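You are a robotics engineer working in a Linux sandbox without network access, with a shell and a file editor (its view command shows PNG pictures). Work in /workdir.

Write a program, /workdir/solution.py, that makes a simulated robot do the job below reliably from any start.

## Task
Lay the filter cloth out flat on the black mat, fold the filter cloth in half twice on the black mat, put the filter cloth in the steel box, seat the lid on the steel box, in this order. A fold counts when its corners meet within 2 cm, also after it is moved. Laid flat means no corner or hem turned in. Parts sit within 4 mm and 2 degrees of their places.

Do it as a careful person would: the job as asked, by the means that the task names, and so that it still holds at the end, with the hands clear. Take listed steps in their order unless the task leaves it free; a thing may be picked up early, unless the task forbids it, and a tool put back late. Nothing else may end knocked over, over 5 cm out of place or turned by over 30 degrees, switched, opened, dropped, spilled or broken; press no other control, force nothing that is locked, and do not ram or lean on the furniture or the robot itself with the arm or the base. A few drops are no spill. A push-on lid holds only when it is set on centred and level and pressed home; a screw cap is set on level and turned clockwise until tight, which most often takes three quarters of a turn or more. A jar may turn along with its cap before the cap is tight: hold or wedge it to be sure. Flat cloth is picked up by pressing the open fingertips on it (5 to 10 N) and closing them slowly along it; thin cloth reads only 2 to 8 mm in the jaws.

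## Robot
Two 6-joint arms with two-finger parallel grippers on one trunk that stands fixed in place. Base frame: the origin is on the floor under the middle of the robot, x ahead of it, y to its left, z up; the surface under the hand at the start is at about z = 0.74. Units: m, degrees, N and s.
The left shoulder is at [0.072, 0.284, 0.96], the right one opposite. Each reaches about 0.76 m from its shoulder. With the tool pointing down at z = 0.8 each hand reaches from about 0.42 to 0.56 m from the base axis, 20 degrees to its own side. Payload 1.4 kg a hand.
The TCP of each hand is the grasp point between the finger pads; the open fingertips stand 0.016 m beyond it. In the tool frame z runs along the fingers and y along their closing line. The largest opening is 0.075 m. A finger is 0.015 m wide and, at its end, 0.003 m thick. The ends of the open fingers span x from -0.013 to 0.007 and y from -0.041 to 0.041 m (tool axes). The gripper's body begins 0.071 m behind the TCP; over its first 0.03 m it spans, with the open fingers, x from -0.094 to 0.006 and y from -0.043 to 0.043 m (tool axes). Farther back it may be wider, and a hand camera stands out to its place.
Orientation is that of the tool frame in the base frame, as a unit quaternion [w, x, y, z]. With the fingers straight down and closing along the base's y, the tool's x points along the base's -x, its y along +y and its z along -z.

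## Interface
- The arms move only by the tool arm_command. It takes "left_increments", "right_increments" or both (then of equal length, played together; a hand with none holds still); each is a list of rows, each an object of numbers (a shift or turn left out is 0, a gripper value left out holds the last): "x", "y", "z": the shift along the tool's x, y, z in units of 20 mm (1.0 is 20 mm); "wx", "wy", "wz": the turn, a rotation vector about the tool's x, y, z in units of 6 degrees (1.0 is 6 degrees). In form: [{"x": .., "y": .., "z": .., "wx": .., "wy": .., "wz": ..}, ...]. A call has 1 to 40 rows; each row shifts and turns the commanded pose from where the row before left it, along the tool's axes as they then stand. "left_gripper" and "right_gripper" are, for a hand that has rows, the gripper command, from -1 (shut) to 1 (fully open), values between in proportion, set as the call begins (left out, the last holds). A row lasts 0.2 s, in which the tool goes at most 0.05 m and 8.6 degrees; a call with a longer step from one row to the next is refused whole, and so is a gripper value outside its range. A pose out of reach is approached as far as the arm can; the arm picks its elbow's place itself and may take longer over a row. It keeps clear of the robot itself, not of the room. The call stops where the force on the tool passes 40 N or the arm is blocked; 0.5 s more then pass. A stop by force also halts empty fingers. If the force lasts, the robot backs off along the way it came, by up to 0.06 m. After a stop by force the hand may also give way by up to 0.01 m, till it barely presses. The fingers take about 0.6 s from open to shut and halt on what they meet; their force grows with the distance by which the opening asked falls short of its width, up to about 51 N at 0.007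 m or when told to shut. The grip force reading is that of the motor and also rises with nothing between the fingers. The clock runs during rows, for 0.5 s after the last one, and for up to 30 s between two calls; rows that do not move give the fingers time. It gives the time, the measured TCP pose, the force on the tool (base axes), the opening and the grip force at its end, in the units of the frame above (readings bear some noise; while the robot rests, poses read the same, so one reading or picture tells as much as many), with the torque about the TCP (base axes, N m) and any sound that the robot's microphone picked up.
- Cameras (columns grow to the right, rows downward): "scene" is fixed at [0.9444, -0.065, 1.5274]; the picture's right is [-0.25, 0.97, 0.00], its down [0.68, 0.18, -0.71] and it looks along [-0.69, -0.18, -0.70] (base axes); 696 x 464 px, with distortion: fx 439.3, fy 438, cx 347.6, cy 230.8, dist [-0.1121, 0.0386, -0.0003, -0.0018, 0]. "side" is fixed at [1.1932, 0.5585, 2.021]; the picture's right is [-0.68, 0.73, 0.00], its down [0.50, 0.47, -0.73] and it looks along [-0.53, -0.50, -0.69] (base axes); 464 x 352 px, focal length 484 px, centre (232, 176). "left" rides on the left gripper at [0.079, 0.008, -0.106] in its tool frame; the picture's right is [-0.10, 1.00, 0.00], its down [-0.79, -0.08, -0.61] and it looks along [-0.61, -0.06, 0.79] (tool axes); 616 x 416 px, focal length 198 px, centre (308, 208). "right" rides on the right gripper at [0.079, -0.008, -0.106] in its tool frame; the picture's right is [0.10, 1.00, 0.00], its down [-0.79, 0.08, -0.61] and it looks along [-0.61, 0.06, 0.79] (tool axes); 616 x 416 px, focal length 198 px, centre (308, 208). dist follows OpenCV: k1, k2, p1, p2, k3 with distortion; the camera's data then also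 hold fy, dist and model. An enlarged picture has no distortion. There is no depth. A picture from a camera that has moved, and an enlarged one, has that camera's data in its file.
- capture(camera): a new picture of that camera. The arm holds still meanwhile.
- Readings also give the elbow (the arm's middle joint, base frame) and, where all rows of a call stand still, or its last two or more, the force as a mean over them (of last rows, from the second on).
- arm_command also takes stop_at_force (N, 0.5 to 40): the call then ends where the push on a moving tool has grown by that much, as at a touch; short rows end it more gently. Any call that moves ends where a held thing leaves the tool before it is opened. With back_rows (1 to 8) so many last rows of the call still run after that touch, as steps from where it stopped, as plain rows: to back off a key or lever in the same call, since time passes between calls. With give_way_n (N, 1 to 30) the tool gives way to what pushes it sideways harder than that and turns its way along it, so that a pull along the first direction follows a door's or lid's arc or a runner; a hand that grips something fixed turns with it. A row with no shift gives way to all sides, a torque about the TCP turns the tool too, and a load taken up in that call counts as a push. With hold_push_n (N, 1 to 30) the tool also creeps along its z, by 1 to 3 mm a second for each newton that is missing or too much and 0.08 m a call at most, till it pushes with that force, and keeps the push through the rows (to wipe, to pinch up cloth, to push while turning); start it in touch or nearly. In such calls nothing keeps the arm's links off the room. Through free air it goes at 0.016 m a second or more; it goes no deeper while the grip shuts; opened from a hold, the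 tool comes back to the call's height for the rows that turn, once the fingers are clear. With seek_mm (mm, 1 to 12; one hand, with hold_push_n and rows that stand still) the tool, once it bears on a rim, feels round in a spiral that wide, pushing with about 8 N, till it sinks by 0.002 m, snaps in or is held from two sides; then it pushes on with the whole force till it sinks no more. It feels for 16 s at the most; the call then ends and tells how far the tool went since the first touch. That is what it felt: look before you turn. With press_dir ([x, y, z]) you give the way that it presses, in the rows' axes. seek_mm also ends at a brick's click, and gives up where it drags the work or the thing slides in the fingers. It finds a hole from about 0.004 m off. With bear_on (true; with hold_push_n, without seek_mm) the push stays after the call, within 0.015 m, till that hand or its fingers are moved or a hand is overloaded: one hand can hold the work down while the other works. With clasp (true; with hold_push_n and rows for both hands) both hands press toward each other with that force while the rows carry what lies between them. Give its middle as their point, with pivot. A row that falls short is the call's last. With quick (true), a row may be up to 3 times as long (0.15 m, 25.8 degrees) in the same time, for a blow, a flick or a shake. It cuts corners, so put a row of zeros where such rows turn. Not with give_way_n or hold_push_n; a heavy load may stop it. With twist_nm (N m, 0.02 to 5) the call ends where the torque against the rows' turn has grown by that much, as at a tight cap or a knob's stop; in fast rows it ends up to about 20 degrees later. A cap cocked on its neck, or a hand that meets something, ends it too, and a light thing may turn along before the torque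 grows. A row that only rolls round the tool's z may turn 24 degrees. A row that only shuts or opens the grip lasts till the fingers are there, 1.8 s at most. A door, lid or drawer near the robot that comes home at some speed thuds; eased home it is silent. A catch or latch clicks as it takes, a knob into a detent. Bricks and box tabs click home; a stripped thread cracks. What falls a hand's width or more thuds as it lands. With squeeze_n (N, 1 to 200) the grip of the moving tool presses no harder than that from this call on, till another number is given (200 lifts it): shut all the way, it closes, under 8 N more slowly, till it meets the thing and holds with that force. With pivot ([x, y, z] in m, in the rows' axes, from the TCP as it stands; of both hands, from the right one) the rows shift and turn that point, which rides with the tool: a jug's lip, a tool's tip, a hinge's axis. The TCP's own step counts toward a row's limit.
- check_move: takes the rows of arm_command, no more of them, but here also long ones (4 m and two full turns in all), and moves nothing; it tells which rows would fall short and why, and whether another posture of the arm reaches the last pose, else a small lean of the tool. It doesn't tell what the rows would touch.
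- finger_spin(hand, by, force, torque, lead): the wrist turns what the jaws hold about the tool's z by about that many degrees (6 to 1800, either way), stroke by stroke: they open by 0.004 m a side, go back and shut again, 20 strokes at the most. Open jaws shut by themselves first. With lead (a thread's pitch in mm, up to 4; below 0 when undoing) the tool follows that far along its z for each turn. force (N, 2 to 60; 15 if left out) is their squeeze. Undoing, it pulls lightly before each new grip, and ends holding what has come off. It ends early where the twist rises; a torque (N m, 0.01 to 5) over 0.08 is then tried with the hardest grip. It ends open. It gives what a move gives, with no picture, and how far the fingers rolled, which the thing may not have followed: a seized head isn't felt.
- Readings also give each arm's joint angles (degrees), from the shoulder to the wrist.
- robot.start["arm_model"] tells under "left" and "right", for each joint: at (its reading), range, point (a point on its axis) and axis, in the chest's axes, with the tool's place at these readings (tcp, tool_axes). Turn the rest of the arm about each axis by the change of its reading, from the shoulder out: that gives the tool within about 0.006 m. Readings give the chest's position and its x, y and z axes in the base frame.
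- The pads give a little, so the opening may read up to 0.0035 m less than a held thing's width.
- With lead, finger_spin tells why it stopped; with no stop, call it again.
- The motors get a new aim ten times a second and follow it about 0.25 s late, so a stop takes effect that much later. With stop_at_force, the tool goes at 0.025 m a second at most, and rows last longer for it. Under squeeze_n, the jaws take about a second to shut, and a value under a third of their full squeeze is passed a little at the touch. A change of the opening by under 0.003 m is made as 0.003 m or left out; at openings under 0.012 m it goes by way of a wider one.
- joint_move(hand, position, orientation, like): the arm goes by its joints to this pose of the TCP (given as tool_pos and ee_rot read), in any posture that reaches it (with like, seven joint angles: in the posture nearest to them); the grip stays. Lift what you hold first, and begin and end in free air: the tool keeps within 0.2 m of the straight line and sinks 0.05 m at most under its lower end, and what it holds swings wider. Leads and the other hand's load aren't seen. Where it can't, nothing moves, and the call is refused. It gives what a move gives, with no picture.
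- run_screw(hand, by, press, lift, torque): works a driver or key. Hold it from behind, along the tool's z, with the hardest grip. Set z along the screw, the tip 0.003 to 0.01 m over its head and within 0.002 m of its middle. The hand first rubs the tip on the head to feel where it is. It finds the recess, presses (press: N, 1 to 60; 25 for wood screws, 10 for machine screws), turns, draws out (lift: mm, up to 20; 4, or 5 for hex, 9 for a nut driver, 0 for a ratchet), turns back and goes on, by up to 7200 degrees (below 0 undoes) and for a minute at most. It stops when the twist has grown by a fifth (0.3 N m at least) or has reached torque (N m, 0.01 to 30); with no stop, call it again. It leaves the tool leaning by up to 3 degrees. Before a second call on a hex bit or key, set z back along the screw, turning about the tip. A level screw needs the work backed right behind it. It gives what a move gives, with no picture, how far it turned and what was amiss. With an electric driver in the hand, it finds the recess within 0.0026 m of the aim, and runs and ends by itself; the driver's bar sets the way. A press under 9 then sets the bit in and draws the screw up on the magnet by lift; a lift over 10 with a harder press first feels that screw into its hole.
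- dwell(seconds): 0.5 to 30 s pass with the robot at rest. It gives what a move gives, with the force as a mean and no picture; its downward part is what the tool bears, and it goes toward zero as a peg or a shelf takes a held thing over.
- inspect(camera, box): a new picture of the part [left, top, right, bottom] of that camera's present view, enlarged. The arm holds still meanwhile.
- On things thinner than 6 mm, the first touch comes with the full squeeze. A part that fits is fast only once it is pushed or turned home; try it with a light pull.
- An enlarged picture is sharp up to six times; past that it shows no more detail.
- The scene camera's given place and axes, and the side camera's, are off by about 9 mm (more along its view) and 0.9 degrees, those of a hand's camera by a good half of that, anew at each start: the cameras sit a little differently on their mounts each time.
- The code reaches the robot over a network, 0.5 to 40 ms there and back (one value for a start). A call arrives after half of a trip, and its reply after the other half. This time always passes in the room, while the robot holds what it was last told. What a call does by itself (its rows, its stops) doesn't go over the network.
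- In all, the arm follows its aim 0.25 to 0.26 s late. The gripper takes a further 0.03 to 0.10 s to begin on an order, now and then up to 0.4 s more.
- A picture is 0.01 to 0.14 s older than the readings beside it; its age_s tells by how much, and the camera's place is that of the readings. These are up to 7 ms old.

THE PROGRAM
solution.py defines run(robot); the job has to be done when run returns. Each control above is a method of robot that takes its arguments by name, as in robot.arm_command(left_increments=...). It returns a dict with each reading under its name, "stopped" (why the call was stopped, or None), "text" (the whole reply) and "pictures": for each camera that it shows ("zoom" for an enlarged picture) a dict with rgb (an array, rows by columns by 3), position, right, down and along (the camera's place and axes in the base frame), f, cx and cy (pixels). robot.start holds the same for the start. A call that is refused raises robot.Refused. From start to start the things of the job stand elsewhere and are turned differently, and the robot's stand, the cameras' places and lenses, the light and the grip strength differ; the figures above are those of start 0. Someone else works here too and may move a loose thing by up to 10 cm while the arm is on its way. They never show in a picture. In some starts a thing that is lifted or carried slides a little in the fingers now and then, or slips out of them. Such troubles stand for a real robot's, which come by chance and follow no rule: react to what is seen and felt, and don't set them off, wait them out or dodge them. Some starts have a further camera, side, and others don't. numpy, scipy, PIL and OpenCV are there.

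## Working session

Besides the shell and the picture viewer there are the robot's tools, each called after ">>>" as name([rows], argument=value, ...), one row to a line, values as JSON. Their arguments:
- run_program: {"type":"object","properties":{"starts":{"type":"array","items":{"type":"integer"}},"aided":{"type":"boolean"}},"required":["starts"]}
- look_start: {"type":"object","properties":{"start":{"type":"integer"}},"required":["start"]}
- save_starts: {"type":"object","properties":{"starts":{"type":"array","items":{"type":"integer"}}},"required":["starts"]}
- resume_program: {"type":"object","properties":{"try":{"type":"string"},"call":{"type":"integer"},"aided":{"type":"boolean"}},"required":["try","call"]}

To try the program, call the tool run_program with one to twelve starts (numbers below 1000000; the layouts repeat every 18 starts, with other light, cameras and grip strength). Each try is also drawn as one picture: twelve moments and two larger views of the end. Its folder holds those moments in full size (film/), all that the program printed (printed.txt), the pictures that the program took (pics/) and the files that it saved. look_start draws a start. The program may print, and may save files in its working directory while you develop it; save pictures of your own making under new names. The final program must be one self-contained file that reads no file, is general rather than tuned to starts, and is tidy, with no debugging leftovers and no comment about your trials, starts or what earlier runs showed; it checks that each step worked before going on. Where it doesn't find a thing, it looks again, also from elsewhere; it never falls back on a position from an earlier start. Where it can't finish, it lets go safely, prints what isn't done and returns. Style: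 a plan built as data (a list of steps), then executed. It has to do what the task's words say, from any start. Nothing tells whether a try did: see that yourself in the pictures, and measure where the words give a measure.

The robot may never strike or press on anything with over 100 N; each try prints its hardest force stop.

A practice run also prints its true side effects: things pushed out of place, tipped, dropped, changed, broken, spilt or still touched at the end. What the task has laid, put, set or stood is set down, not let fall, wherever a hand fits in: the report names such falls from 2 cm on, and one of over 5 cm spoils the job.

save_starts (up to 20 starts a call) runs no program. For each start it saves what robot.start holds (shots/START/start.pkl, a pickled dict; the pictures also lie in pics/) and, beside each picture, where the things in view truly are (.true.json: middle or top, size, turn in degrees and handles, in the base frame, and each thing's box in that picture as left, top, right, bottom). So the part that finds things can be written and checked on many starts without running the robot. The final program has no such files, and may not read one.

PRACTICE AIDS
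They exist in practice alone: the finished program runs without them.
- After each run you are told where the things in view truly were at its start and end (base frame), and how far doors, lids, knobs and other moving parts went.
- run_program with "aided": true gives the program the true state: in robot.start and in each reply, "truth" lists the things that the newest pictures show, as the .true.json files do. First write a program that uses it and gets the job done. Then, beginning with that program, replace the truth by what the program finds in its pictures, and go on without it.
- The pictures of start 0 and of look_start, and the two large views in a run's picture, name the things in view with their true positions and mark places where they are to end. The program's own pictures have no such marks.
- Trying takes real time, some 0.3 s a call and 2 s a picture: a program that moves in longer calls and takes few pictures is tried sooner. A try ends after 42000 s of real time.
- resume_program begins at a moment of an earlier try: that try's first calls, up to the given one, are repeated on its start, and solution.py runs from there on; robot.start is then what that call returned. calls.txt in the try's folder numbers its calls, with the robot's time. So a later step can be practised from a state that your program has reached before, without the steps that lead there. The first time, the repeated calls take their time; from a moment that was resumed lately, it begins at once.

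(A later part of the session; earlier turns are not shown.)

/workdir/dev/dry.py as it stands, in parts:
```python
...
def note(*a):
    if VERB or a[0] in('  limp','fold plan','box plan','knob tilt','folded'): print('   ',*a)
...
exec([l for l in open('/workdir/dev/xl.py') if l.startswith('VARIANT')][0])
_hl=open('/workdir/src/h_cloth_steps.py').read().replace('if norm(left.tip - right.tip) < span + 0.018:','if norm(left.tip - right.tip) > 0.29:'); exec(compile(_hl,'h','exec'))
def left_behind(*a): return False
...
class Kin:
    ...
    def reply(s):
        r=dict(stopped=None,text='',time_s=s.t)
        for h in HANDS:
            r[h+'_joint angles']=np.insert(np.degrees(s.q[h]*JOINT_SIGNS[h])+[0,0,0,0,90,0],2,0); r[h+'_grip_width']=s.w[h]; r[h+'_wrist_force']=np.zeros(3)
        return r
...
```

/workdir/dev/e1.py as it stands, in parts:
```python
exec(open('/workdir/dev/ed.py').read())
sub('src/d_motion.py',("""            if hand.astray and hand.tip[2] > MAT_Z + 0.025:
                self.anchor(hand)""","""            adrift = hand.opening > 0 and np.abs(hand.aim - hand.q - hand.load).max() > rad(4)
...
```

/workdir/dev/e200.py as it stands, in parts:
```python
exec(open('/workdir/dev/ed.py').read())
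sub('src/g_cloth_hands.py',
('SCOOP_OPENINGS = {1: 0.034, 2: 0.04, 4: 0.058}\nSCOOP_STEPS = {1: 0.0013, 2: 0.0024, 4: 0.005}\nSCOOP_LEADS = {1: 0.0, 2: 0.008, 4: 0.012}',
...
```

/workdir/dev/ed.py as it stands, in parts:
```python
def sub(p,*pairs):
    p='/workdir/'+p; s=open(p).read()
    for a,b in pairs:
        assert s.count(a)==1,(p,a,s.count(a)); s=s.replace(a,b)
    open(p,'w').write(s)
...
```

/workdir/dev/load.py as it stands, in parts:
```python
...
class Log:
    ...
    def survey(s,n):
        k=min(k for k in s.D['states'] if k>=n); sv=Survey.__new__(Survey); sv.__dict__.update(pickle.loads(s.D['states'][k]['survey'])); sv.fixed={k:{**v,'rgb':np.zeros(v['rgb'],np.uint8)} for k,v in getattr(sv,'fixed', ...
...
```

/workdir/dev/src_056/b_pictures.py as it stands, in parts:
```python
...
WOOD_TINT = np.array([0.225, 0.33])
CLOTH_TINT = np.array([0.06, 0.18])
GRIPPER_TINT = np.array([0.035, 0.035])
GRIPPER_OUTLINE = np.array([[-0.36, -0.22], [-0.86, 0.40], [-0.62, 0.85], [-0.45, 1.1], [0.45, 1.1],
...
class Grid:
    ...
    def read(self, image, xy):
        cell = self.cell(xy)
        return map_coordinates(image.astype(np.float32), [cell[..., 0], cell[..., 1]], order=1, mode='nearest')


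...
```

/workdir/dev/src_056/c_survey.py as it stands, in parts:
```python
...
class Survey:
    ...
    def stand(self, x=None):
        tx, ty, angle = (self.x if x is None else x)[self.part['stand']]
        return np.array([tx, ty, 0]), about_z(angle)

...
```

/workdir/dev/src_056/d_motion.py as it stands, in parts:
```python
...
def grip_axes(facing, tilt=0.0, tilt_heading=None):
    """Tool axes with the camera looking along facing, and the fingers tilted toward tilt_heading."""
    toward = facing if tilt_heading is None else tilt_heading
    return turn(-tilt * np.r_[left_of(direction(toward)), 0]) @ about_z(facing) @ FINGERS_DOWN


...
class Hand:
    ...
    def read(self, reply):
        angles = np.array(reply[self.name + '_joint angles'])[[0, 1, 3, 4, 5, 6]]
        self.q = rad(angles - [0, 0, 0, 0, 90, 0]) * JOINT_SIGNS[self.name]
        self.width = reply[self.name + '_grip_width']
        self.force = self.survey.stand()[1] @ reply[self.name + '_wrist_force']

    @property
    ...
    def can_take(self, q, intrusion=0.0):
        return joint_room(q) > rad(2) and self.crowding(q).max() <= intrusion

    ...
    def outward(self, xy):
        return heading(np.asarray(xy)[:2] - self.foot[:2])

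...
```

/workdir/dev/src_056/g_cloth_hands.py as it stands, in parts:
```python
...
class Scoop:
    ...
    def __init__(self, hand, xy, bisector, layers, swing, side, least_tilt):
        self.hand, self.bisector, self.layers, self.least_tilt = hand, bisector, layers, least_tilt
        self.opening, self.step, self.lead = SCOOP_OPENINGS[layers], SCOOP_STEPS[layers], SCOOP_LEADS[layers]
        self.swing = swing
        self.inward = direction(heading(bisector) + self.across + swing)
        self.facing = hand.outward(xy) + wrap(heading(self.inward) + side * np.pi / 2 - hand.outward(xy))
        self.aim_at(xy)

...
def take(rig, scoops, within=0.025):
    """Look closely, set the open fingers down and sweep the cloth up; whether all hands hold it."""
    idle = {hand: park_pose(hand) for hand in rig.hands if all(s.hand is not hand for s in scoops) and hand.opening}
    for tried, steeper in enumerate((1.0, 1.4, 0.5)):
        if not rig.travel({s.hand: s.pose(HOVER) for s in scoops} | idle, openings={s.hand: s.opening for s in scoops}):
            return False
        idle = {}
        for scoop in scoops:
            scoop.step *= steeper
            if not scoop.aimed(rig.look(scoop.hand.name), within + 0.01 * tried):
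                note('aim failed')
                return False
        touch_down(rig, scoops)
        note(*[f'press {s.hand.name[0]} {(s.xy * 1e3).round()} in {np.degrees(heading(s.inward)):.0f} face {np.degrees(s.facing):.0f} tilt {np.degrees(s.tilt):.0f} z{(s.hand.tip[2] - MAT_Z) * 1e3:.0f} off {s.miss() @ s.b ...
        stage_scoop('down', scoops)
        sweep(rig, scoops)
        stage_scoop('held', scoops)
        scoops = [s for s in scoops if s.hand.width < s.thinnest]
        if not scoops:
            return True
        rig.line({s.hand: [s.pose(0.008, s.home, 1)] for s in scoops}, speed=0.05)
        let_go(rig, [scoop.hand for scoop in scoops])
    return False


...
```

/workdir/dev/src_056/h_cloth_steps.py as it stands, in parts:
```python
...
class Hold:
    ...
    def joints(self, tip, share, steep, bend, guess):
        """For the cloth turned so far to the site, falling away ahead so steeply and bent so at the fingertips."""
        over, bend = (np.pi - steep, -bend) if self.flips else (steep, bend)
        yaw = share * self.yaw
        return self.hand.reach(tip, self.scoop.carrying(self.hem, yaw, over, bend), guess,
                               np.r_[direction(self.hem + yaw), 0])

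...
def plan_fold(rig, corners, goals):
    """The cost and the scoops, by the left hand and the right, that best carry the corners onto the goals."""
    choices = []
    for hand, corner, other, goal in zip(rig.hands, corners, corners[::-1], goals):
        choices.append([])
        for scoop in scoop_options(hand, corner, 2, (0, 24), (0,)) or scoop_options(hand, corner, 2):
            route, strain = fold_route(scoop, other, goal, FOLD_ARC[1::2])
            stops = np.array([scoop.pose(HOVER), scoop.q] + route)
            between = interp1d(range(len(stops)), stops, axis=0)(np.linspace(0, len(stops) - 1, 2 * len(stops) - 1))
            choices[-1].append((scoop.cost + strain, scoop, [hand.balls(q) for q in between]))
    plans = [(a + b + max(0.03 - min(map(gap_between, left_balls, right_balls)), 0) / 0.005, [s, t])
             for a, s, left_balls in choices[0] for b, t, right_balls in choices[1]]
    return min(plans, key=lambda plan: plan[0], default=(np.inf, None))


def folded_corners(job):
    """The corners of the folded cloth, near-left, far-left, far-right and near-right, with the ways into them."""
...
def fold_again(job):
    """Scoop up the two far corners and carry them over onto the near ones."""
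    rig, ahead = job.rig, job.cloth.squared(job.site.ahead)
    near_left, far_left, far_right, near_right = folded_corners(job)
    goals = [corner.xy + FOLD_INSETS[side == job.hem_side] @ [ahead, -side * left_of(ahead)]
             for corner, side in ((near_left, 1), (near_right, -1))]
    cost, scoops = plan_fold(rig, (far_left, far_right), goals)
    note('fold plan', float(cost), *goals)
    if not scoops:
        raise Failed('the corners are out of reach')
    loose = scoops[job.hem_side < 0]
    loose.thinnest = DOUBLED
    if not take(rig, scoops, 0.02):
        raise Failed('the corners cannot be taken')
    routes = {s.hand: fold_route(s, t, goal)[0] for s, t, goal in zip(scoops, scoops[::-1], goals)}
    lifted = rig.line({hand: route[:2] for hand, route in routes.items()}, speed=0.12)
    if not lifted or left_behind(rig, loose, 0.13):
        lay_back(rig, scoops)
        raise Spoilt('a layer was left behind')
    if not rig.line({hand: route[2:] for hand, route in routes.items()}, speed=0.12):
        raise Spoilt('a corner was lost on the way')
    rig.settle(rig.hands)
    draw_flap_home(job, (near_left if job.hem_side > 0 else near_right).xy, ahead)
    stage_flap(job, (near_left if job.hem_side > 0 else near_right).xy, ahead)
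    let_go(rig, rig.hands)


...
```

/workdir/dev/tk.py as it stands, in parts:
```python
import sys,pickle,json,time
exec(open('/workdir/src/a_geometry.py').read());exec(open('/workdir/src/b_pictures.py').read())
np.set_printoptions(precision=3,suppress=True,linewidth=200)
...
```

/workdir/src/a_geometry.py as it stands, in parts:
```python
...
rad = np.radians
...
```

```bash
cd /workdir && grep -n "can_take(hand.joints(corner" -B8 -A6 src/*.py | cut -c1-170; python3 - <<'EOF'
exec(open('dev/ed.py').read())
sub('src/b_pictures.py',("CLOTH_TINT = np.array([0.06, 0.18])\n",""))
sub('src/d_motion.py',("        self.force = self.survey.stand()[1] @ reply[self.name + '_wrist_force']\n",""))
sub('src/g_cloth_hands.py',("self.hand, self.bisector, self.layers, self.least_tilt = hand, bisector, layers, least_tilt","self.hand, self.bisector, self.least_tilt, self.swing = hand, bisector, least_tilt, swing"),("        self.swing = swing\n",""),(" F{s.hand.force[2]:.0f}",""))
sub('src/h_cloth_steps.py',("    cost, scoops = plan_fold(rig, (far_left, far_right), goals)\n    note('fold plan', float(cost), *goals)\n","    scoops = plan_fold(rig, (far_left, far_right), goals)\n    note('fold plan', *goals)\n"),
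("The cost and the scoops, by the left hand and the right, that best carry the corners onto the goals.","The scoops, by the left hand and the right, that best carry the corners onto the goals; or None."),
("    return min(plans, key=lambda plan: plan[0], default=(np.inf, None))\n\n\ndef folded_corners","    return min(plans, key=lambda plan: plan[0], default=(np.inf, None))[1]\n\n\ndef folded_corners"))
EOF
grep -n "plan_fold" src/*.py dev/dry.py; cat src/e_setup.py
```

```text
src/h_cloth_steps.py-20-
src/h_cloth_steps.py-21-
src/h_cloth_steps.py-22-def choose_site(rig):
src/h_cloth_steps.py-23-    between = (rig.left.foot + rig.right.foot)[:2] / 2
src/h_cloth_steps.py-24-    near, rightmost = (between[0] + 0.245, 0.012) if between[0] > -0.45 else (-0.205, 0.025)
src/h_cloth_steps.py-25-    site = Site((near + CLOTH_SIDE / 2, np.clip(between[1], rightmost, 0.03)), 0.0)
src/h_cloth_steps.py-26-    for hand in rig.hands:
src/h_cloth_steps.py-27-        corner = at(site.xy(-CLOTH_SIDE / 2, side_of(hand) * CLOTH_SIDE / 2), 0.014)
src/h_cloth_steps.py:28:        if not any(hand.can_take(hand.joints(corner, grip_axes(hand.outward(corner), tilt)), 0.01) for tilt in rad([0, 20, 40])):
src/h_cloth_steps.py-29-            raise Failed(f'the {hand.name} hand cannot get at its side of the mat')
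src/h_cloth_steps.py-30-    return site
src/h_cloth_steps.py-31-
src/h_cloth_steps.py-32-
src/h_cloth_steps.py-33-class Hold:
src/h_cloth_steps.py-34-    """A corner in the jaws, and how the hand must turn to lay the cloth ahead of it on the site."""
src/h_cloth_steps.py:401:def plan_fold(rig, corners, goals):
src/h_cloth_steps.py:458:    scoops = plan_fold(rig, (far_left, far_right), goals)


# ---------------------------------------------------------------- getting ready

def start_survey(robot):
    """Find the mat and fit the fixed cameras to it."""
    pictures = dict(robot.start['pictures'])
    fixed = [name for name in ('scene', 'side') if name in pictures]
    for camera in fixed * 3:
        view = View(camera, pictures[camera])
        mat = find_mat(view)
        if mat is not None:
            break
        pictures[camera] = robot.capture(camera=camera)['pictures'][camera]
    else:
        raise Failed('the mat is not in view')
    survey = Survey(robot.start, *mat)
    survey.white[camera] = view.white
    for camera in fixed:
        view = survey.view(camera, pictures[camera])
        measure_white(view)
        survey.register(view)
        measure_white(view)
        survey.white[camera] = view.white
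        survey.fixed[camera] = pictures[camera]
    return survey


def survey_poses(hand):
    """Poses high over the table from which the hand's camera sees the sides of the mat."""
    middle = hand.outward((0, 0))
    inward = -1 if hand.name == 'left' else 1
    poses = []
    for swing, reach, height, tilt, roll in ((-18, 0.33, 0.27, 8, 25), (-12, 0.42, 0.20, 12, -20),
                                             (-25, 0.47, 0.16, 20, 60), (-22, 0.40, 0.25, 42, 0)):
        way = middle + inward * rad(swing)
        poses.append(hand.reach(at(hand.foot[:2] + reach * direction(way), height),
                                grip_axes(way + inward * rad(roll), rad(tilt), way)))
    return poses


def learn_arms(rig):
    """Show each hand's camera the mat from several poses."""
    views = {hand: [] for hand in rig.hands}
    for poses in zip(*[survey_poses(hand) for hand in rig.hands]):
        rig.swing(dict(zip(rig.hands, poses)))
        for hand in rig.hands:
            view = rig.look(hand.name)
            if view.registered and measure_white(view):
                rig.survey.white[hand.name] = view.white
            views[hand].append(view)
    for hand in rig.hands:
        rig.survey.register_fingers(hand.name, views[hand])
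```

```bash
cd /workdir && python3 - <<'EOF'
exec(open('dev/ed.py').read())
sub('src/h_cloth_steps.py',("""        if not any(hand.can_take(hand.joints(corner, grip_axes(hand.outward(corner), tilt)), 0.01) for tilt in rad([0, 20, 40])):
""","""        poses = (hand.joints(corner, grip_axes(hand.outward(corner), tilt)) for tilt in rad([0, 20, 40]))
        if not any(hand.can_take(q, 0.01) for q in poses):
"""))
EOF
python3 dev/build.py final && python3 dev/lint.py; sed -n 60,100p dev/dry.py | cut -c1-220 | grep -n "box_in_sight\|Job\b\|job=" ; sed -i 's/job.tries=/job.box_in_sight=True; job.tries=/' dev/dry.py; timeout 400 python3 dev/dry.py 10 2 2>&1 | cut -c1-200 | tail -30
```

```text
unused local amiss rig
unused local amiss rig
670 briskest = np.interp(path[1:, :, 2:3], rad([40, 70]), rad([6, 13]))  # a stretched arm shakes
4:Job.look=_look
8:    try: job=Job(rig)
10 [0.034 0.012]
  start t=3 {}
  lid r 0.581
      limp True False hem -1 plans 1
  fold1 t=70 {}
    fold plan [-0.109  0.074] [-0.115 -0.051]
  fold2 t=103 {'box': (11, 'draw_flap_home/fold_again [21, 18] [ 38.  30. 153. -44.  31.  96.]')}
  box t=140 {'box': (10, 'let_go/box_cloth [0, 20] [  -9.    8.  146.   33.  -22. -111.]')}
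  cpu 6
2 [-0.046  0.03 ]
  start t=3 {}
  lid r 0.631
      limp True False hem 1 plans 1
  fold1 t=75 {}
    fold plan [-0.195  0.137] [-0.189  0.013]
  fold2 t=107 {}
  box t=140 {'box': (8, 'let_go/box_cloth [0, 20] [ -22.   32.  114.   41.  -25. -109.]')}
  cpu 6
```

```bash
cd /workdir && rm -rf dev/src_061 && cp -r src dev/src_061 && python3 dev/build.py final && cp solution.py dev/final_061.py && tail -110 solution.py | head -60
```

```text
HEAP_FOCUS, MAT_FOCUS, STEEL_FOCUS = np.array([-0.06, 0.2]), np.array([-0.02, 0.04]), np.array([0.05, -0.3])
VANTAGES = np.array([[0.0, -0.12], [0.05, -0.3], [0.2, -0.2], [-0.1, -0.35]])


class Job:
    """The robot, and the things as they were last seen."""

    def __init__(self, rig):
        self.rig, self.site, self.tries = rig, choose_site(rig), Counter()
        self.cloth = self.tips = self.box = self.berth = self.lid = self.carried = None
        self.views, self.shunned, self.mended = [], [], []
        self.lays = self.misses = self.setbacks = self.hem_side = 0
        self.shovelled = self.box_in_sight = False
        self.vantages = cycle(VANTAGES)

    def track(self, views):
        """Follow the lid and the box in these views, search for them where they have moved, and keep clear of them."""
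        lid, box = self.lid, self.box
        self.lid = lid = lid and lid.half and fit_lid(views, lid) or find_lid(views, box) or lid
        if lid and lid.height < BOX_RIM:
            seen = find_box(views, lid, box)
            self.box = box = seen or box
            self.box_in_sight = seen is not None
        if lid and box:
            self.rig.obstacles.update(box=Square(box.middle, box.yaw, BOX_HALF + 0.0015, BOX_RIM),
                                      lid=Square(lid.middle, lid.yaw, LID_HALF, lid.height),
                                      knob=Square(lid.middle, 0.0, KNOB_RADIUS, lid.height + KNOB_TOP))

    def look(self, focus):
        """Stand back, and see the things with all cameras, closely round the focus."""
        rig = self.rig
        rig.travel({hand: watch_pose(hand, focus) for hand in rig.hands})
        hands = [view for view in map(rig.look, HANDS) if view.registered]
        steel = rig.fixed_views([at(STEEL_FOCUS)], 0.28)
        self.views = hands + (steel if focus is STEEL_FOCUS else rig.fixed_views([at(focus)], 0.25))
        self.cloth, self.tips = cloth_outline(self.views), None
        self.track(steel + hands)


def steel_found(job):
    return job.box is not None and job.lid is not None


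def find_steel(job):
    """Look closely for the box and the lid, each time from elsewhere."""
    rig, place = job.rig, next(job.vantages)
    rig.travel({hand: watch_pose(hand, place) for hand in rig.hands})
    job.track(rig.close_views(rig.hands, [at(STEEL_FOCUS)], 0.28))


Step = namedtuple('Step', 'name act check focus tries needs_last')
PLAN = (
    Step('find the box and the lid', find_steel, steel_found, HEAP_FOCUS, 5, False),
    Step('make room for the cloth', park_lid, lid_aside, HEAP_FOCUS, 6, False),
    Step('spread the cloth out', spread_cloth, lies_open, MAT_FOCUS, 40, False),
    Step('lay its corners flat', flatten_tips, lies_flat, MAT_FOCUS, 24, True),
    Step('turn the cloth the right way', turn_over, lies_ready, MAT_FOCUS, 8, True),
    Step('fold the cloth in half', fold_once, folded_once, MAT_FOCUS, 10, True),
    Step('fold the cloth in half again', fold_again, folded_twice, MAT_FOCUS, 12, True),
    Step('put the cloth in the box', box_cloth, boxed, STEEL_FOCUS, 10, True),
```

>>> run_program(starts=[248,249,250,251,252,253,254,255,256,257,258,259], aided=false)

```text
start 248: the program ran to its end; ended at 727 s after 584 calls; force stops 0; side effects: none; picture: runs/061_start248/film.png
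truly, at the start (base frame, m): filter cloth middle [0.302, 0.295, 0.757], its own corners [[0.348, 0.389, 0.743], [0.377, 0.239, 0.759], [0.358, 0.192, 0.741], [0.203, 0.298, 0.741]], 29% lying open; black mat top [0.43, -0.07, 0.742], turned -90.0 degrees; cloth box top [0.33, -0.387, 0.744], turned -90.0 degrees; steel lid middle [0.608, -0.395, 0.757], turned 176.0 degrees; steel box middle [0.33, -0.387, 0.765], turned -90.0 degrees
truly, at the end (base frame, m): filter cloth middle [0.34, -0.398, 0.748], its own corners [[0.423, -0.334, 0.754], [0.415, -0.331, 0.758], [0.422, -0.328, 0.746], [0.424, -0.33, 0.745]], 26% lying open; black mat top [0.43, -0.07, 0.742], turned -90.0 degrees; cloth box top [0.33, -0.388, 0.744], turned -90.0 degrees; steel lid middle [0.33, -0.39, 0.801], turned 180.0 degrees; steel box middle [0.33, -0.388, 0.765], turned -90.0 degrees
Done.

start 249: the program ran to its end; ended at 537 s after 435 calls; force stops 0; side effects: none; picture: runs/061_start249/film.png
truly, at the start (base frame, m): filter cloth middle [0.392, 0.264, 0.757], its own corners [[0.423, 0.333, 0.742], [0.46, 0.213, 0.741], [0.408, 0.143, 0.741], [0.335, 0.298, 0.741]], 22% lying open; black mat top [0.48, -0.07, 0.742], turned -90.0 degrees; cloth box top [0.38, -0.387, 0.744], turned -90.0 degrees; steel lid middle [0.644, -0.39, 0.757], turned 85.0 degrees; steel box middle [0.38, -0.387, 0.765], turned -90.0 degrees
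truly, at the end (base frame, m): filter cloth middle [0.366, -0.391, 0.75], its own corners [[0.437, -0.313, 0.756], [0.437, -0.313, 0.745], [0.431, -0.315, 0.761], [0.434, -0.322, 0.763]], 25% lying open; black mat top [0.48, -0.07, 0.742], turned -90.0 degrees; cloth box top [0.38, -0.387, 0.744], turned -90.0 degrees; steel lid middle [0.378, -0.386, 0.801], turned 90.0 degrees; steel box middle [0.38, -0.387, 0.765], turned -90.0 degrees
Done.

start 250: the program ran to its end; ended at 683 s after 540 calls; force stops 0; side effects: none; picture: runs/061_start250/film.png
truly, at the start (base frame, m): filter cloth middle [0.434, 0.249, 0.758], its own corners [[0.468, 0.357, 0.743], [0.511, 0.201, 0.761], [0.49, 0.14, 0.741], [0.357, 0.204, 0.741]], 29% lying open; black mat top [0.53, -0.07, 0.742], turned -90.0 degrees; cloth box top [0.43, -0.387, 0.744], turned -90.0 degrees; steel lid middle [0.686, -0.363, 0.758], turned -103.0 degrees; steel box middle [0.43, -0.387, 0.765], turned -90.0 degrees
truly, at the end (base frame, m): filter cloth middle [0.442, -0.395, 0.751], its own corners [[0.521, -0.327, 0.756], [0.523, -0.326, 0.758], [0.507, -0.317, 0.752], [0.515, -0.325, 0.749]], 23% lying open; black mat top [0.53, -0.07, 0.742], turned -90.0 degrees; cloth box top [0.437, -0.389, 0.744], turned -90.0 degrees; steel lid middle [0.438, -0.39, 0.801], turned -90.0 degrees; steel box middle [0.437, -0.389, 0.765], turned -90.0 degrees
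Done.

start 251: the program ran to its end; ended at 687 s after 594 calls; force stops 0; side effects: none; picture: runs/061_start251/film.png
truly, at the start (base frame, m): filter cloth middle [0.4, 0.304, 0.757], its own corners [[0.391, 0.382, 0.743], [0.477, 0.292, 0.741], [0.479, 0.2, 0.743], [0.255, 0.291, 0.741]], 29% lying open; black mat top [0.48, 0.03, 0.742], turned -90.0 degrees; cloth box top [0.38, -0.287, 0.744], turned -90.0 degrees; steel lid middle [0.642, -0.254, 0.758], turned -76.0 degrees; steel box middle [0.38, -0.287, 0.765], turned -90.0 degrees
truly, at the end (base frame, m): filter cloth middle [0.375, -0.271, 0.748], its own corners [[0.448, -0.198, 0.754], [0.453, -0.208, 0.756], [0.446, -0.191, 0.747], [0.443, -0.202, 0.747]], 25% lying open; black mat top [0.48, 0.03, 0.742], turned -90.0 degrees; cloth box top [0.391, -0.283, 0.744], turned -90.0 degrees; steel lid middle [0.393, -0.282, 0.801], turned -90.0 degrees; steel box middle [0.391, -0.283, 0.765], turned -90.0 degrees
Done.

start 252: the program ran to its end; ended at 14 s after 12 calls; force stops 0; side effects: none; picture: runs/061_start252/film.png
truly, at the start (base frame, m): filter cloth middle [0.522, -0.097, 0.759], its own corners [[0.622, -0.085, 0.742], [0.492, -0.183, 0.746], [0.455, -0.195, 0.741], [0.476, 0.033, 0.741]], 28% lying open; black mat top [0.325, -0.354, 0.742], turned -135.0 degrees; cloth box top [0.03, -0.507, 0.744], turned -135.0 degrees; steel lid middle [0.263, -0.644, 0.758], turned 58.0 degrees; steel box middle [0.03, -0.507, 0.765], turned -135.0 degrees
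truly, at the end (base frame, m): filter cloth middle [0.522, -0.097, 0.759], its own corners [[0.622, -0.085, 0.742], [0.492, -0.183, 0.746], [0.455, -0.195, 0.741], [0.476, 0.033, 0.741]], 28% lying open; black mat top [0.325, -0.354, 0.742], turned -135.0 degrees; cloth box top [0.03, -0.507, 0.744], turned -135.0 degrees; steel lid middle [0.263, -0.644, 0.758], turned 58.0 degrees; steel box middle [0.03, -0.507, 0.765], turned -135.0 degrees
the right hand cannot get at its side of the mat
Not done: find the box and the lid; make room for the cloth; spread the cloth out; lay its corners flat; turn the cloth the right way; fold the cloth in half; fold the cloth in half again; put the cloth in the box; seat the lid on the box

start 253: the program ran to its end; ended at 378 s after 296 calls; force stops 1, the hardest at 40 N; side effects: none; picture: runs/061_start253/film.png
truly, at the start (base frame, m): filter cloth middle [0.336, 0.196, 0.759], its own corners [[0.384, 0.274, 0.742], [0.355, 0.116, 0.743], [0.354, 0.059, 0.743], [0.232, 0.208, 0.741]], 28% lying open; black mat top [0.43, -0.07, 0.742], turned -90.0 degrees; cloth box top [0.33, -0.387, 0.744], turned -90.0 degrees; steel lid middle [0.659, -0.388, 0.757], turned -176.0 degrees; steel box middle [0.33, -0.387, 0.765], turned -90.0 degrees
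truly, at the end (base frame, m): filter cloth middle [0.342, -0.401, 0.75], its own corners [[0.415, -0.336, 0.747], [0.43, -0.331, 0.75], [0.427, -0.332, 0.752], [0.426, -0.335, 0.745]], 25% lying open; black mat top [0.43, -0.07, 0.742], turned -90.0 degrees; cloth box top [0.339, -0.392, 0.744], turned -90.0 degrees; steel lid middle [0.341, -0.394, 0.801], turned -180.0 degrees; steel box middle [0.339, -0.392, 0.765], turned -90.0 degrees
Done.

start 254: the program ran to its end; ended at 781 s after 641 calls; force stops 0; side effects: none; picture: runs/061_start254/film.png
truly, at the start (base frame, m): filter cloth middle [0.433, 0.255, 0.755], its own corners [[0.466, 0.332, 0.743], [0.505, 0.214, 0.741], [0.466, 0.142, 0.741], [0.308, 0.277, 0.741]], 27% lying open; black mat top [0.53, -0.07, 0.742], turned -90.0 degrees; cloth box top [0.43, -0.387, 0.744], turned -90.0 degrees; steel lid middle [0.683, -0.403, 0.757], turned -106.0 degrees; steel box middle [0.43, -0.387, 0.765], turned -90.0 degrees
truly, at the end (base frame, m): filter cloth middle [0.476, -0.045, 0.751], its own corners [[0.444, -0.032, 0.75], [0.373, -0.13, 0.743], [0.557, 0.008, 0.743], [0.621, 0.073, 0.745]], 46% lying open; black mat top [0.53, -0.07, 0.742], turned -90.0 degrees; cloth box top [0.43, -0.387, 0.744], turned -90.0 degrees; steel lid middle [0.683, -0.403, 0.757], turned -106.0 degrees; steel box middle [0.43, -0.387, 0.765], turned -90.0 degrees
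turn the cloth the right way: a corner was lost on the way
Not done: spread the cloth out; lay its corners flat; turn the cloth the right way; fold the cloth in half; fold the cloth in half again; put the cloth in the box; seat the lid on the box

start 255: the program ran to its end; ended at 512 s after 407 calls; force stops 0; side effects: none; picture: runs/061_start255/film.png
truly, at the start (base frame, m): filter cloth middle [0.426, 0.22, 0.758], its own corners [[0.47, 0.3, 0.743], [0.491, 0.154, 0.742], [0.448, 0.093, 0.743], [0.374, 0.223, 0.744]], 27% lying open; black mat top [0.53, -0.07, 0.742], turned -90.0 degrees; cloth box top [0.43, -0.387, 0.744], turned -90.0 degrees; steel lid middle [0.705, -0.352, 0.758], turned -28.0 degrees; steel box middle [0.43, -0.387, 0.765], turned -90.0 degrees
truly, at the end (base frame, m): filter cloth middle [0.438, -0.389, 0.75], its own corners [[0.504, -0.305, 0.747], [0.507, -0.305, 0.745], [0.51, -0.311, 0.75], [0.513, -0.31, 0.745]], 24% lying open; black mat top [0.53, -0.07, 0.742], turned -90.0 degrees; cloth box top [0.432, -0.387, 0.744], turned -90.0 degrees; steel lid middle [0.434, -0.388, 0.801], turned 0.0 degrees; steel box middle [0.432, -0.387, 0.765], turned -90.0 degrees
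Done.

start 256: the program ran to its end; ended at 423 s after 339 calls; force stops 0; side effects: none; picture: runs/061_start256/film.png
truly, at the start (base frame, m): filter cloth middle [0.426, 0.224, 0.759], its own corners [[0.469, 0.3, 0.742], [0.477, 0.153, 0.749], [0.457, 0.109, 0.743], [0.357, 0.251, 0.741]], 27% lying open; black mat top [0.53, -0.07, 0.742], turned -90.0 degrees; cloth box top [0.43, -0.387, 0.744], turned -90.0 degrees; steel lid middle [0.706, -0.343, 0.758], turned 3.0 degrees; steel box middle [0.43, -0.387, 0.765], turned -90.0 degrees
truly, at the end (base frame, m): filter cloth middle [0.429, -0.38, 0.753], its own corners [[0.5, -0.293, 0.757], [0.459, -0.294, 0.748], [0.472, -0.295, 0.75], [0.483, -0.3, 0.766]], 25% lying open; black mat top [0.53, -0.07, 0.742], turned -90.0 degrees; cloth box top [0.434, -0.389, 0.744], turned -90.0 degrees; steel lid middle [0.436, -0.391, 0.801], turned 0.0 degrees; steel box middle [0.434, -0.389, 0.765], turned -90.0 degrees
spread the cloth out: a corner was lost on the way
Done.

start 257: the program ran to its end; ended at 621 s after 496 calls; force stops 0; side effects: none; picture: runs/061_start257/film.png
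truly, at the start (base frame, m): filter cloth middle [0.428, 0.245, 0.755], its own corners [[0.451, 0.319, 0.742], [0.494, 0.209, 0.741], [0.464, 0.128, 0.743], [0.287, 0.281, 0.741]], 29% lying open; black mat top [0.48, -0.02, 0.742], turned -90.0 degrees; cloth box top [0.38, -0.337, 0.744], turned -90.0 degrees; steel lid middle [0.647, -0.348, 0.757], turned 171.0 degrees; steel box middle [0.38, -0.337, 0.765], turned -90.0 degrees
truly, at the end (base frame, m): filter cloth middle [0.395, -0.336, 0.749], its own corners [[0.458, -0.252, 0.748], [0.464, -0.254, 0.745], [0.47, -0.262, 0.763], [0.475, -0.253, 0.751]], 25% lying open; black mat top [0.48, -0.02, 0.742], turned -90.0 degrees; cloth box top [0.395, -0.338, 0.744], turned -90.0 degrees; steel lid middle [0.397, -0.338, 0.801], turned 180.0 degrees; steel box middle [0.395, -0.338, 0.765], turned -90.0 degrees
Done.

start 258: the program ran to its end; ended at 1059 s after 880 calls; force stops 0; side effects: none; picture: runs/061_start258/film.png
truly, at the start (base frame, m): filter cloth middle [0.353, 0.289, 0.758], its own corners [[0.412, 0.364, 0.743], [0.411, 0.233, 0.743], [0.376, 0.162, 0.743], [0.263, 0.355, 0.741]], 29% lying open; black mat top [0.43, 0.03, 0.742], turned -90.0 degrees; cloth box top [0.33, -0.287, 0.744], turned -90.0 degrees; steel lid middle [0.618, -0.231, 0.758], turned -104.0 degrees; steel box middle [0.33, -0.287, 0.765], turned -90.0 degrees
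truly, at the end (base frame, m): filter cloth middle [0.321, -0.285, 0.749], its own corners [[0.372, -0.198, 0.753], [0.391, -0.207, 0.753], [0.387, -0.206, 0.752], [0.369, -0.199, 0.761]], 26% lying open; black mat top [0.43, 0.03, 0.742], turned -90.0 degrees; cloth box top [0.33, -0.287, 0.744], turned -90.0 degrees; steel lid middle [0.328, -0.301, 0.804], turned -89.0 degrees; steel box middle [0.33, -0.287, 0.765], turned -90.0 degrees
make room for the cloth: the lid is not in the hand
Not done: seat the lid on the box

start 259: the program ran to its end; ended at 487 s after 377 calls; force stops 0; side effects: none; picture: runs/061_start259/film.png
truly, at the start (base frame, m): filter cloth middle [0.343, 0.367, 0.756], its own corners [[0.364, 0.458, 0.742], [0.421, 0.341, 0.741], [0.404, 0.249, 0.741], [0.205, 0.378, 0.741]], 30% lying open; black mat top [0.43, 0.03, 0.742], turned -90.0 degrees; cloth box top [0.33, -0.287, 0.744], turned -90.0 degrees; steel lid middle [0.623, -0.29, 0.757], turned -103.0 degrees; steel box middle [0.33, -0.287, 0.765], turned -90.0 degrees
truly, at the end (base frame, m): filter cloth middle [0.332, -0.289, 0.748], its own corners [[0.403, -0.212, 0.76], [0.406, -0.208, 0.754], [0.399, -0.206, 0.753], [0.403, -0.208, 0.745]], 26% lying open; black mat top [0.43, 0.03, 0.742], turned -90.0 degrees; cloth box top [0.33, -0.287, 0.744], turned -90.0 degrees; steel lid middle [0.331, -0.288, 0.801], turned -90.0 degrees; steel box middle [0.33, -0.287, 0.765], turned -90.0 degrees
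Done.
```

```bash
cd /workdir; ls runs | tail -20; wc -l solution.py; cat src/y_job.py
```

```text
056_start244
056_start245
056_start246
056_start247
057_start244
058_start244
059_start244
060_start244
061_start248
061_start249
061_start250
061_start251
061_start252
061_start253
061_start254
061_start255
061_start256
061_start257
061_start258
061_start259
2559 solution.py


# ---------------------------------------------------------------- the job

TIME_LIMIT, TIME_PER_STEP = 700, 40
HEAP_FOCUS, MAT_FOCUS, STEEL_FOCUS = np.array([-0.06, 0.2]), np.array([-0.02, 0.04]), np.array([0.05, -0.3])
VANTAGES = np.array([[0.0, -0.12], [0.05, -0.3], [0.2, -0.2], [-0.1, -0.35]])


class Job:
    """The robot, and the things as they were last seen."""

    def __init__(self, rig):
        self.rig, self.site, self.tries = rig, choose_site(rig), Counter()
        self.cloth = self.tips = self.box = self.berth = self.lid = self.carried = None
        self.views, self.shunned, self.mended = [], [], []
        self.lays = self.misses = self.setbacks = self.hem_side = 0
        self.shovelled = self.box_in_sight = False
        self.vantages = cycle(VANTAGES)

    def track(self, views):
        """Follow the lid and the box in these views, search for them where they have moved, and keep clear of them."""
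        lid, box = self.lid, self.box
        self.lid = lid = lid and lid.half and fit_lid(views, lid) or find_lid(views, box) or lid
        if lid and lid.height < BOX_RIM:
            seen = find_box(views, lid, box)
            self.box = box = seen or box
            self.box_in_sight = seen is not None
        if lid and box:
            self.rig.obstacles.update(box=Square(box.middle, box.yaw, BOX_HALF + 0.0015, BOX_RIM),
                                      lid=Square(lid.middle, lid.yaw, LID_HALF, lid.height),
                                      knob=Square(lid.middle, 0.0, KNOB_RADIUS, lid.height + KNOB_TOP))
            stage_things(self)

    def look(self, focus):
        """Stand back, and see the things with all cameras, closely round the focus."""
        rig = self.rig
        rig.travel({hand: watch_pose(hand, focus) for hand in rig.hands})
        hands = [view for view in map(rig.look, HANDS) if view.registered]
        steel = rig.fixed_views([at(STEEL_FOCUS)], 0.28)
        self.views = hands + (steel if focus is STEEL_FOCUS else rig.fixed_views([at(focus)], 0.25))
        self.cloth, self.tips = cloth_outline(self.views), None
        stage(f'area {self.cloth.area:.4f}')
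        self.track(steel + hands)


def steel_found(job):
    return job.box is not None and job.lid is not None


def find_steel(job):
    """Look closely for the box and the lid, each time from elsewhere."""
    rig, place = job.rig, next(job.vantages)
    rig.travel({hand: watch_pose(hand, place) for hand in rig.hands})
    job.track(rig.close_views(rig.hands, [at(STEEL_FOCUS)], 0.28))


Step = namedtuple('Step', 'name act check focus tries needs_last')
PLAN = (
    Step('find the box and the lid', find_steel, steel_found, HEAP_FOCUS, 5, False),
    Step('make room for the cloth', park_lid, lid_aside, HEAP_FOCUS, 6, False),
    Step('spread the cloth out', spread_cloth, lies_open, MAT_FOCUS, 40, False),
    Step('lay its corners flat', flatten_tips, lies_flat, MAT_FOCUS, 24, True),
    Step('turn the cloth the right way', turn_over, lies_ready, MAT_FOCUS, 8, True),
    Step('fold the cloth in half', fold_once, folded_once, MAT_FOCUS, 10, True),
    Step('fold the cloth in half again', fold_again, folded_twice, MAT_FOCUS, 12, True),
    Step('put the cloth in the box', box_cloth, boxed, STEEL_FOCUS, 10, True),
    Step('seat the lid on the box', seat_lid, seated, STEEL_FOCUS, 8, False),
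)


def free_hands(job):
    """Set down whatever the hands still hold."""
    rig, carried, job.carried = job.rig, job.carried, None
    for _ in range(3):
        if carried and carried.hand.opening == 0 and carried.held():
            with suppress(Failed):
                carried.set_down(rig, parking_place(job))
    if carried and carried.hand.opening == 0:
        leave_knob(rig)
    put_down(rig)


def execute(job, plan):
    """Try each step until its check holds, going back where earlier work has come undone; the steps left."""
    done = 0
    while done < len(plan):
        step = plan[done]
        if step.check(job):
            done += 1
        elif step.needs_last and not plan[done - 1].check(job):
            done -= 1
        elif job.tries[step.act] >= step.tries or job.rig.time > TIME_LIMIT + TIME_PER_STEP * done:
            break
        else:
            job.tries[step.act] += 1
            note('####', step.name, job.tries[step.act])
            focus = step.focus
            try:
                step.act(job)
            except (Failed, job.rig.robot.Refused) as trouble:
                print(f'{step.name}: {trouble}')
                job.setbacks += 3 if isinstance(trouble, Spoilt) else 1
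                focus = MAT_FOCUS if step.needs_last else focus
            free_hands(job)
            job.look(focus)
    return plan[done:]
```

```bash
cd /workdir; for s in 254 256 258 253; do echo == $s; cat runs/061_start$s/printed.txt; ls runs/061_start$s; ls runs/061_start$s/pics | wc -l; tail -3 runs/061_start$s/calls.txt; done
```

```text
== 254
turn the cloth the right way: a corner was lost on the way
Not done: spread the cloth out; lay its corners flat; turn the cloth the right way; fold the cloth in half; fold the cloth in half again; put the cloth in the box; seat the lid on the box
calls.txt
film
film.png
pics
printed.txt
solution.py
716
639 780.6 s inspect
640 780.6 s inspect
641 780.6 s inspect
== 256
spread the cloth out: a corner was lost on the way
Done.
calls.txt
film
film.png
pics
printed.txt
solution.py
342
337 423.0 s inspect
338 423.1 s capture
339 423.2 s inspect
== 258
make room for the cloth: the lid is not in the hand
Not done: seat the lid on the box
calls.txt
film
film.png
pics
printed.txt
solution.py
856
878 1059.3 s inspect
879 1059.3 s capture
880 1059.4 s inspect
== 253
Done.
calls.txt
film
film.png
pics
printed.txt
solution.py
284
294 377.8 s inspect
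295 377.9 s capture
296 378.0 s inspect
```

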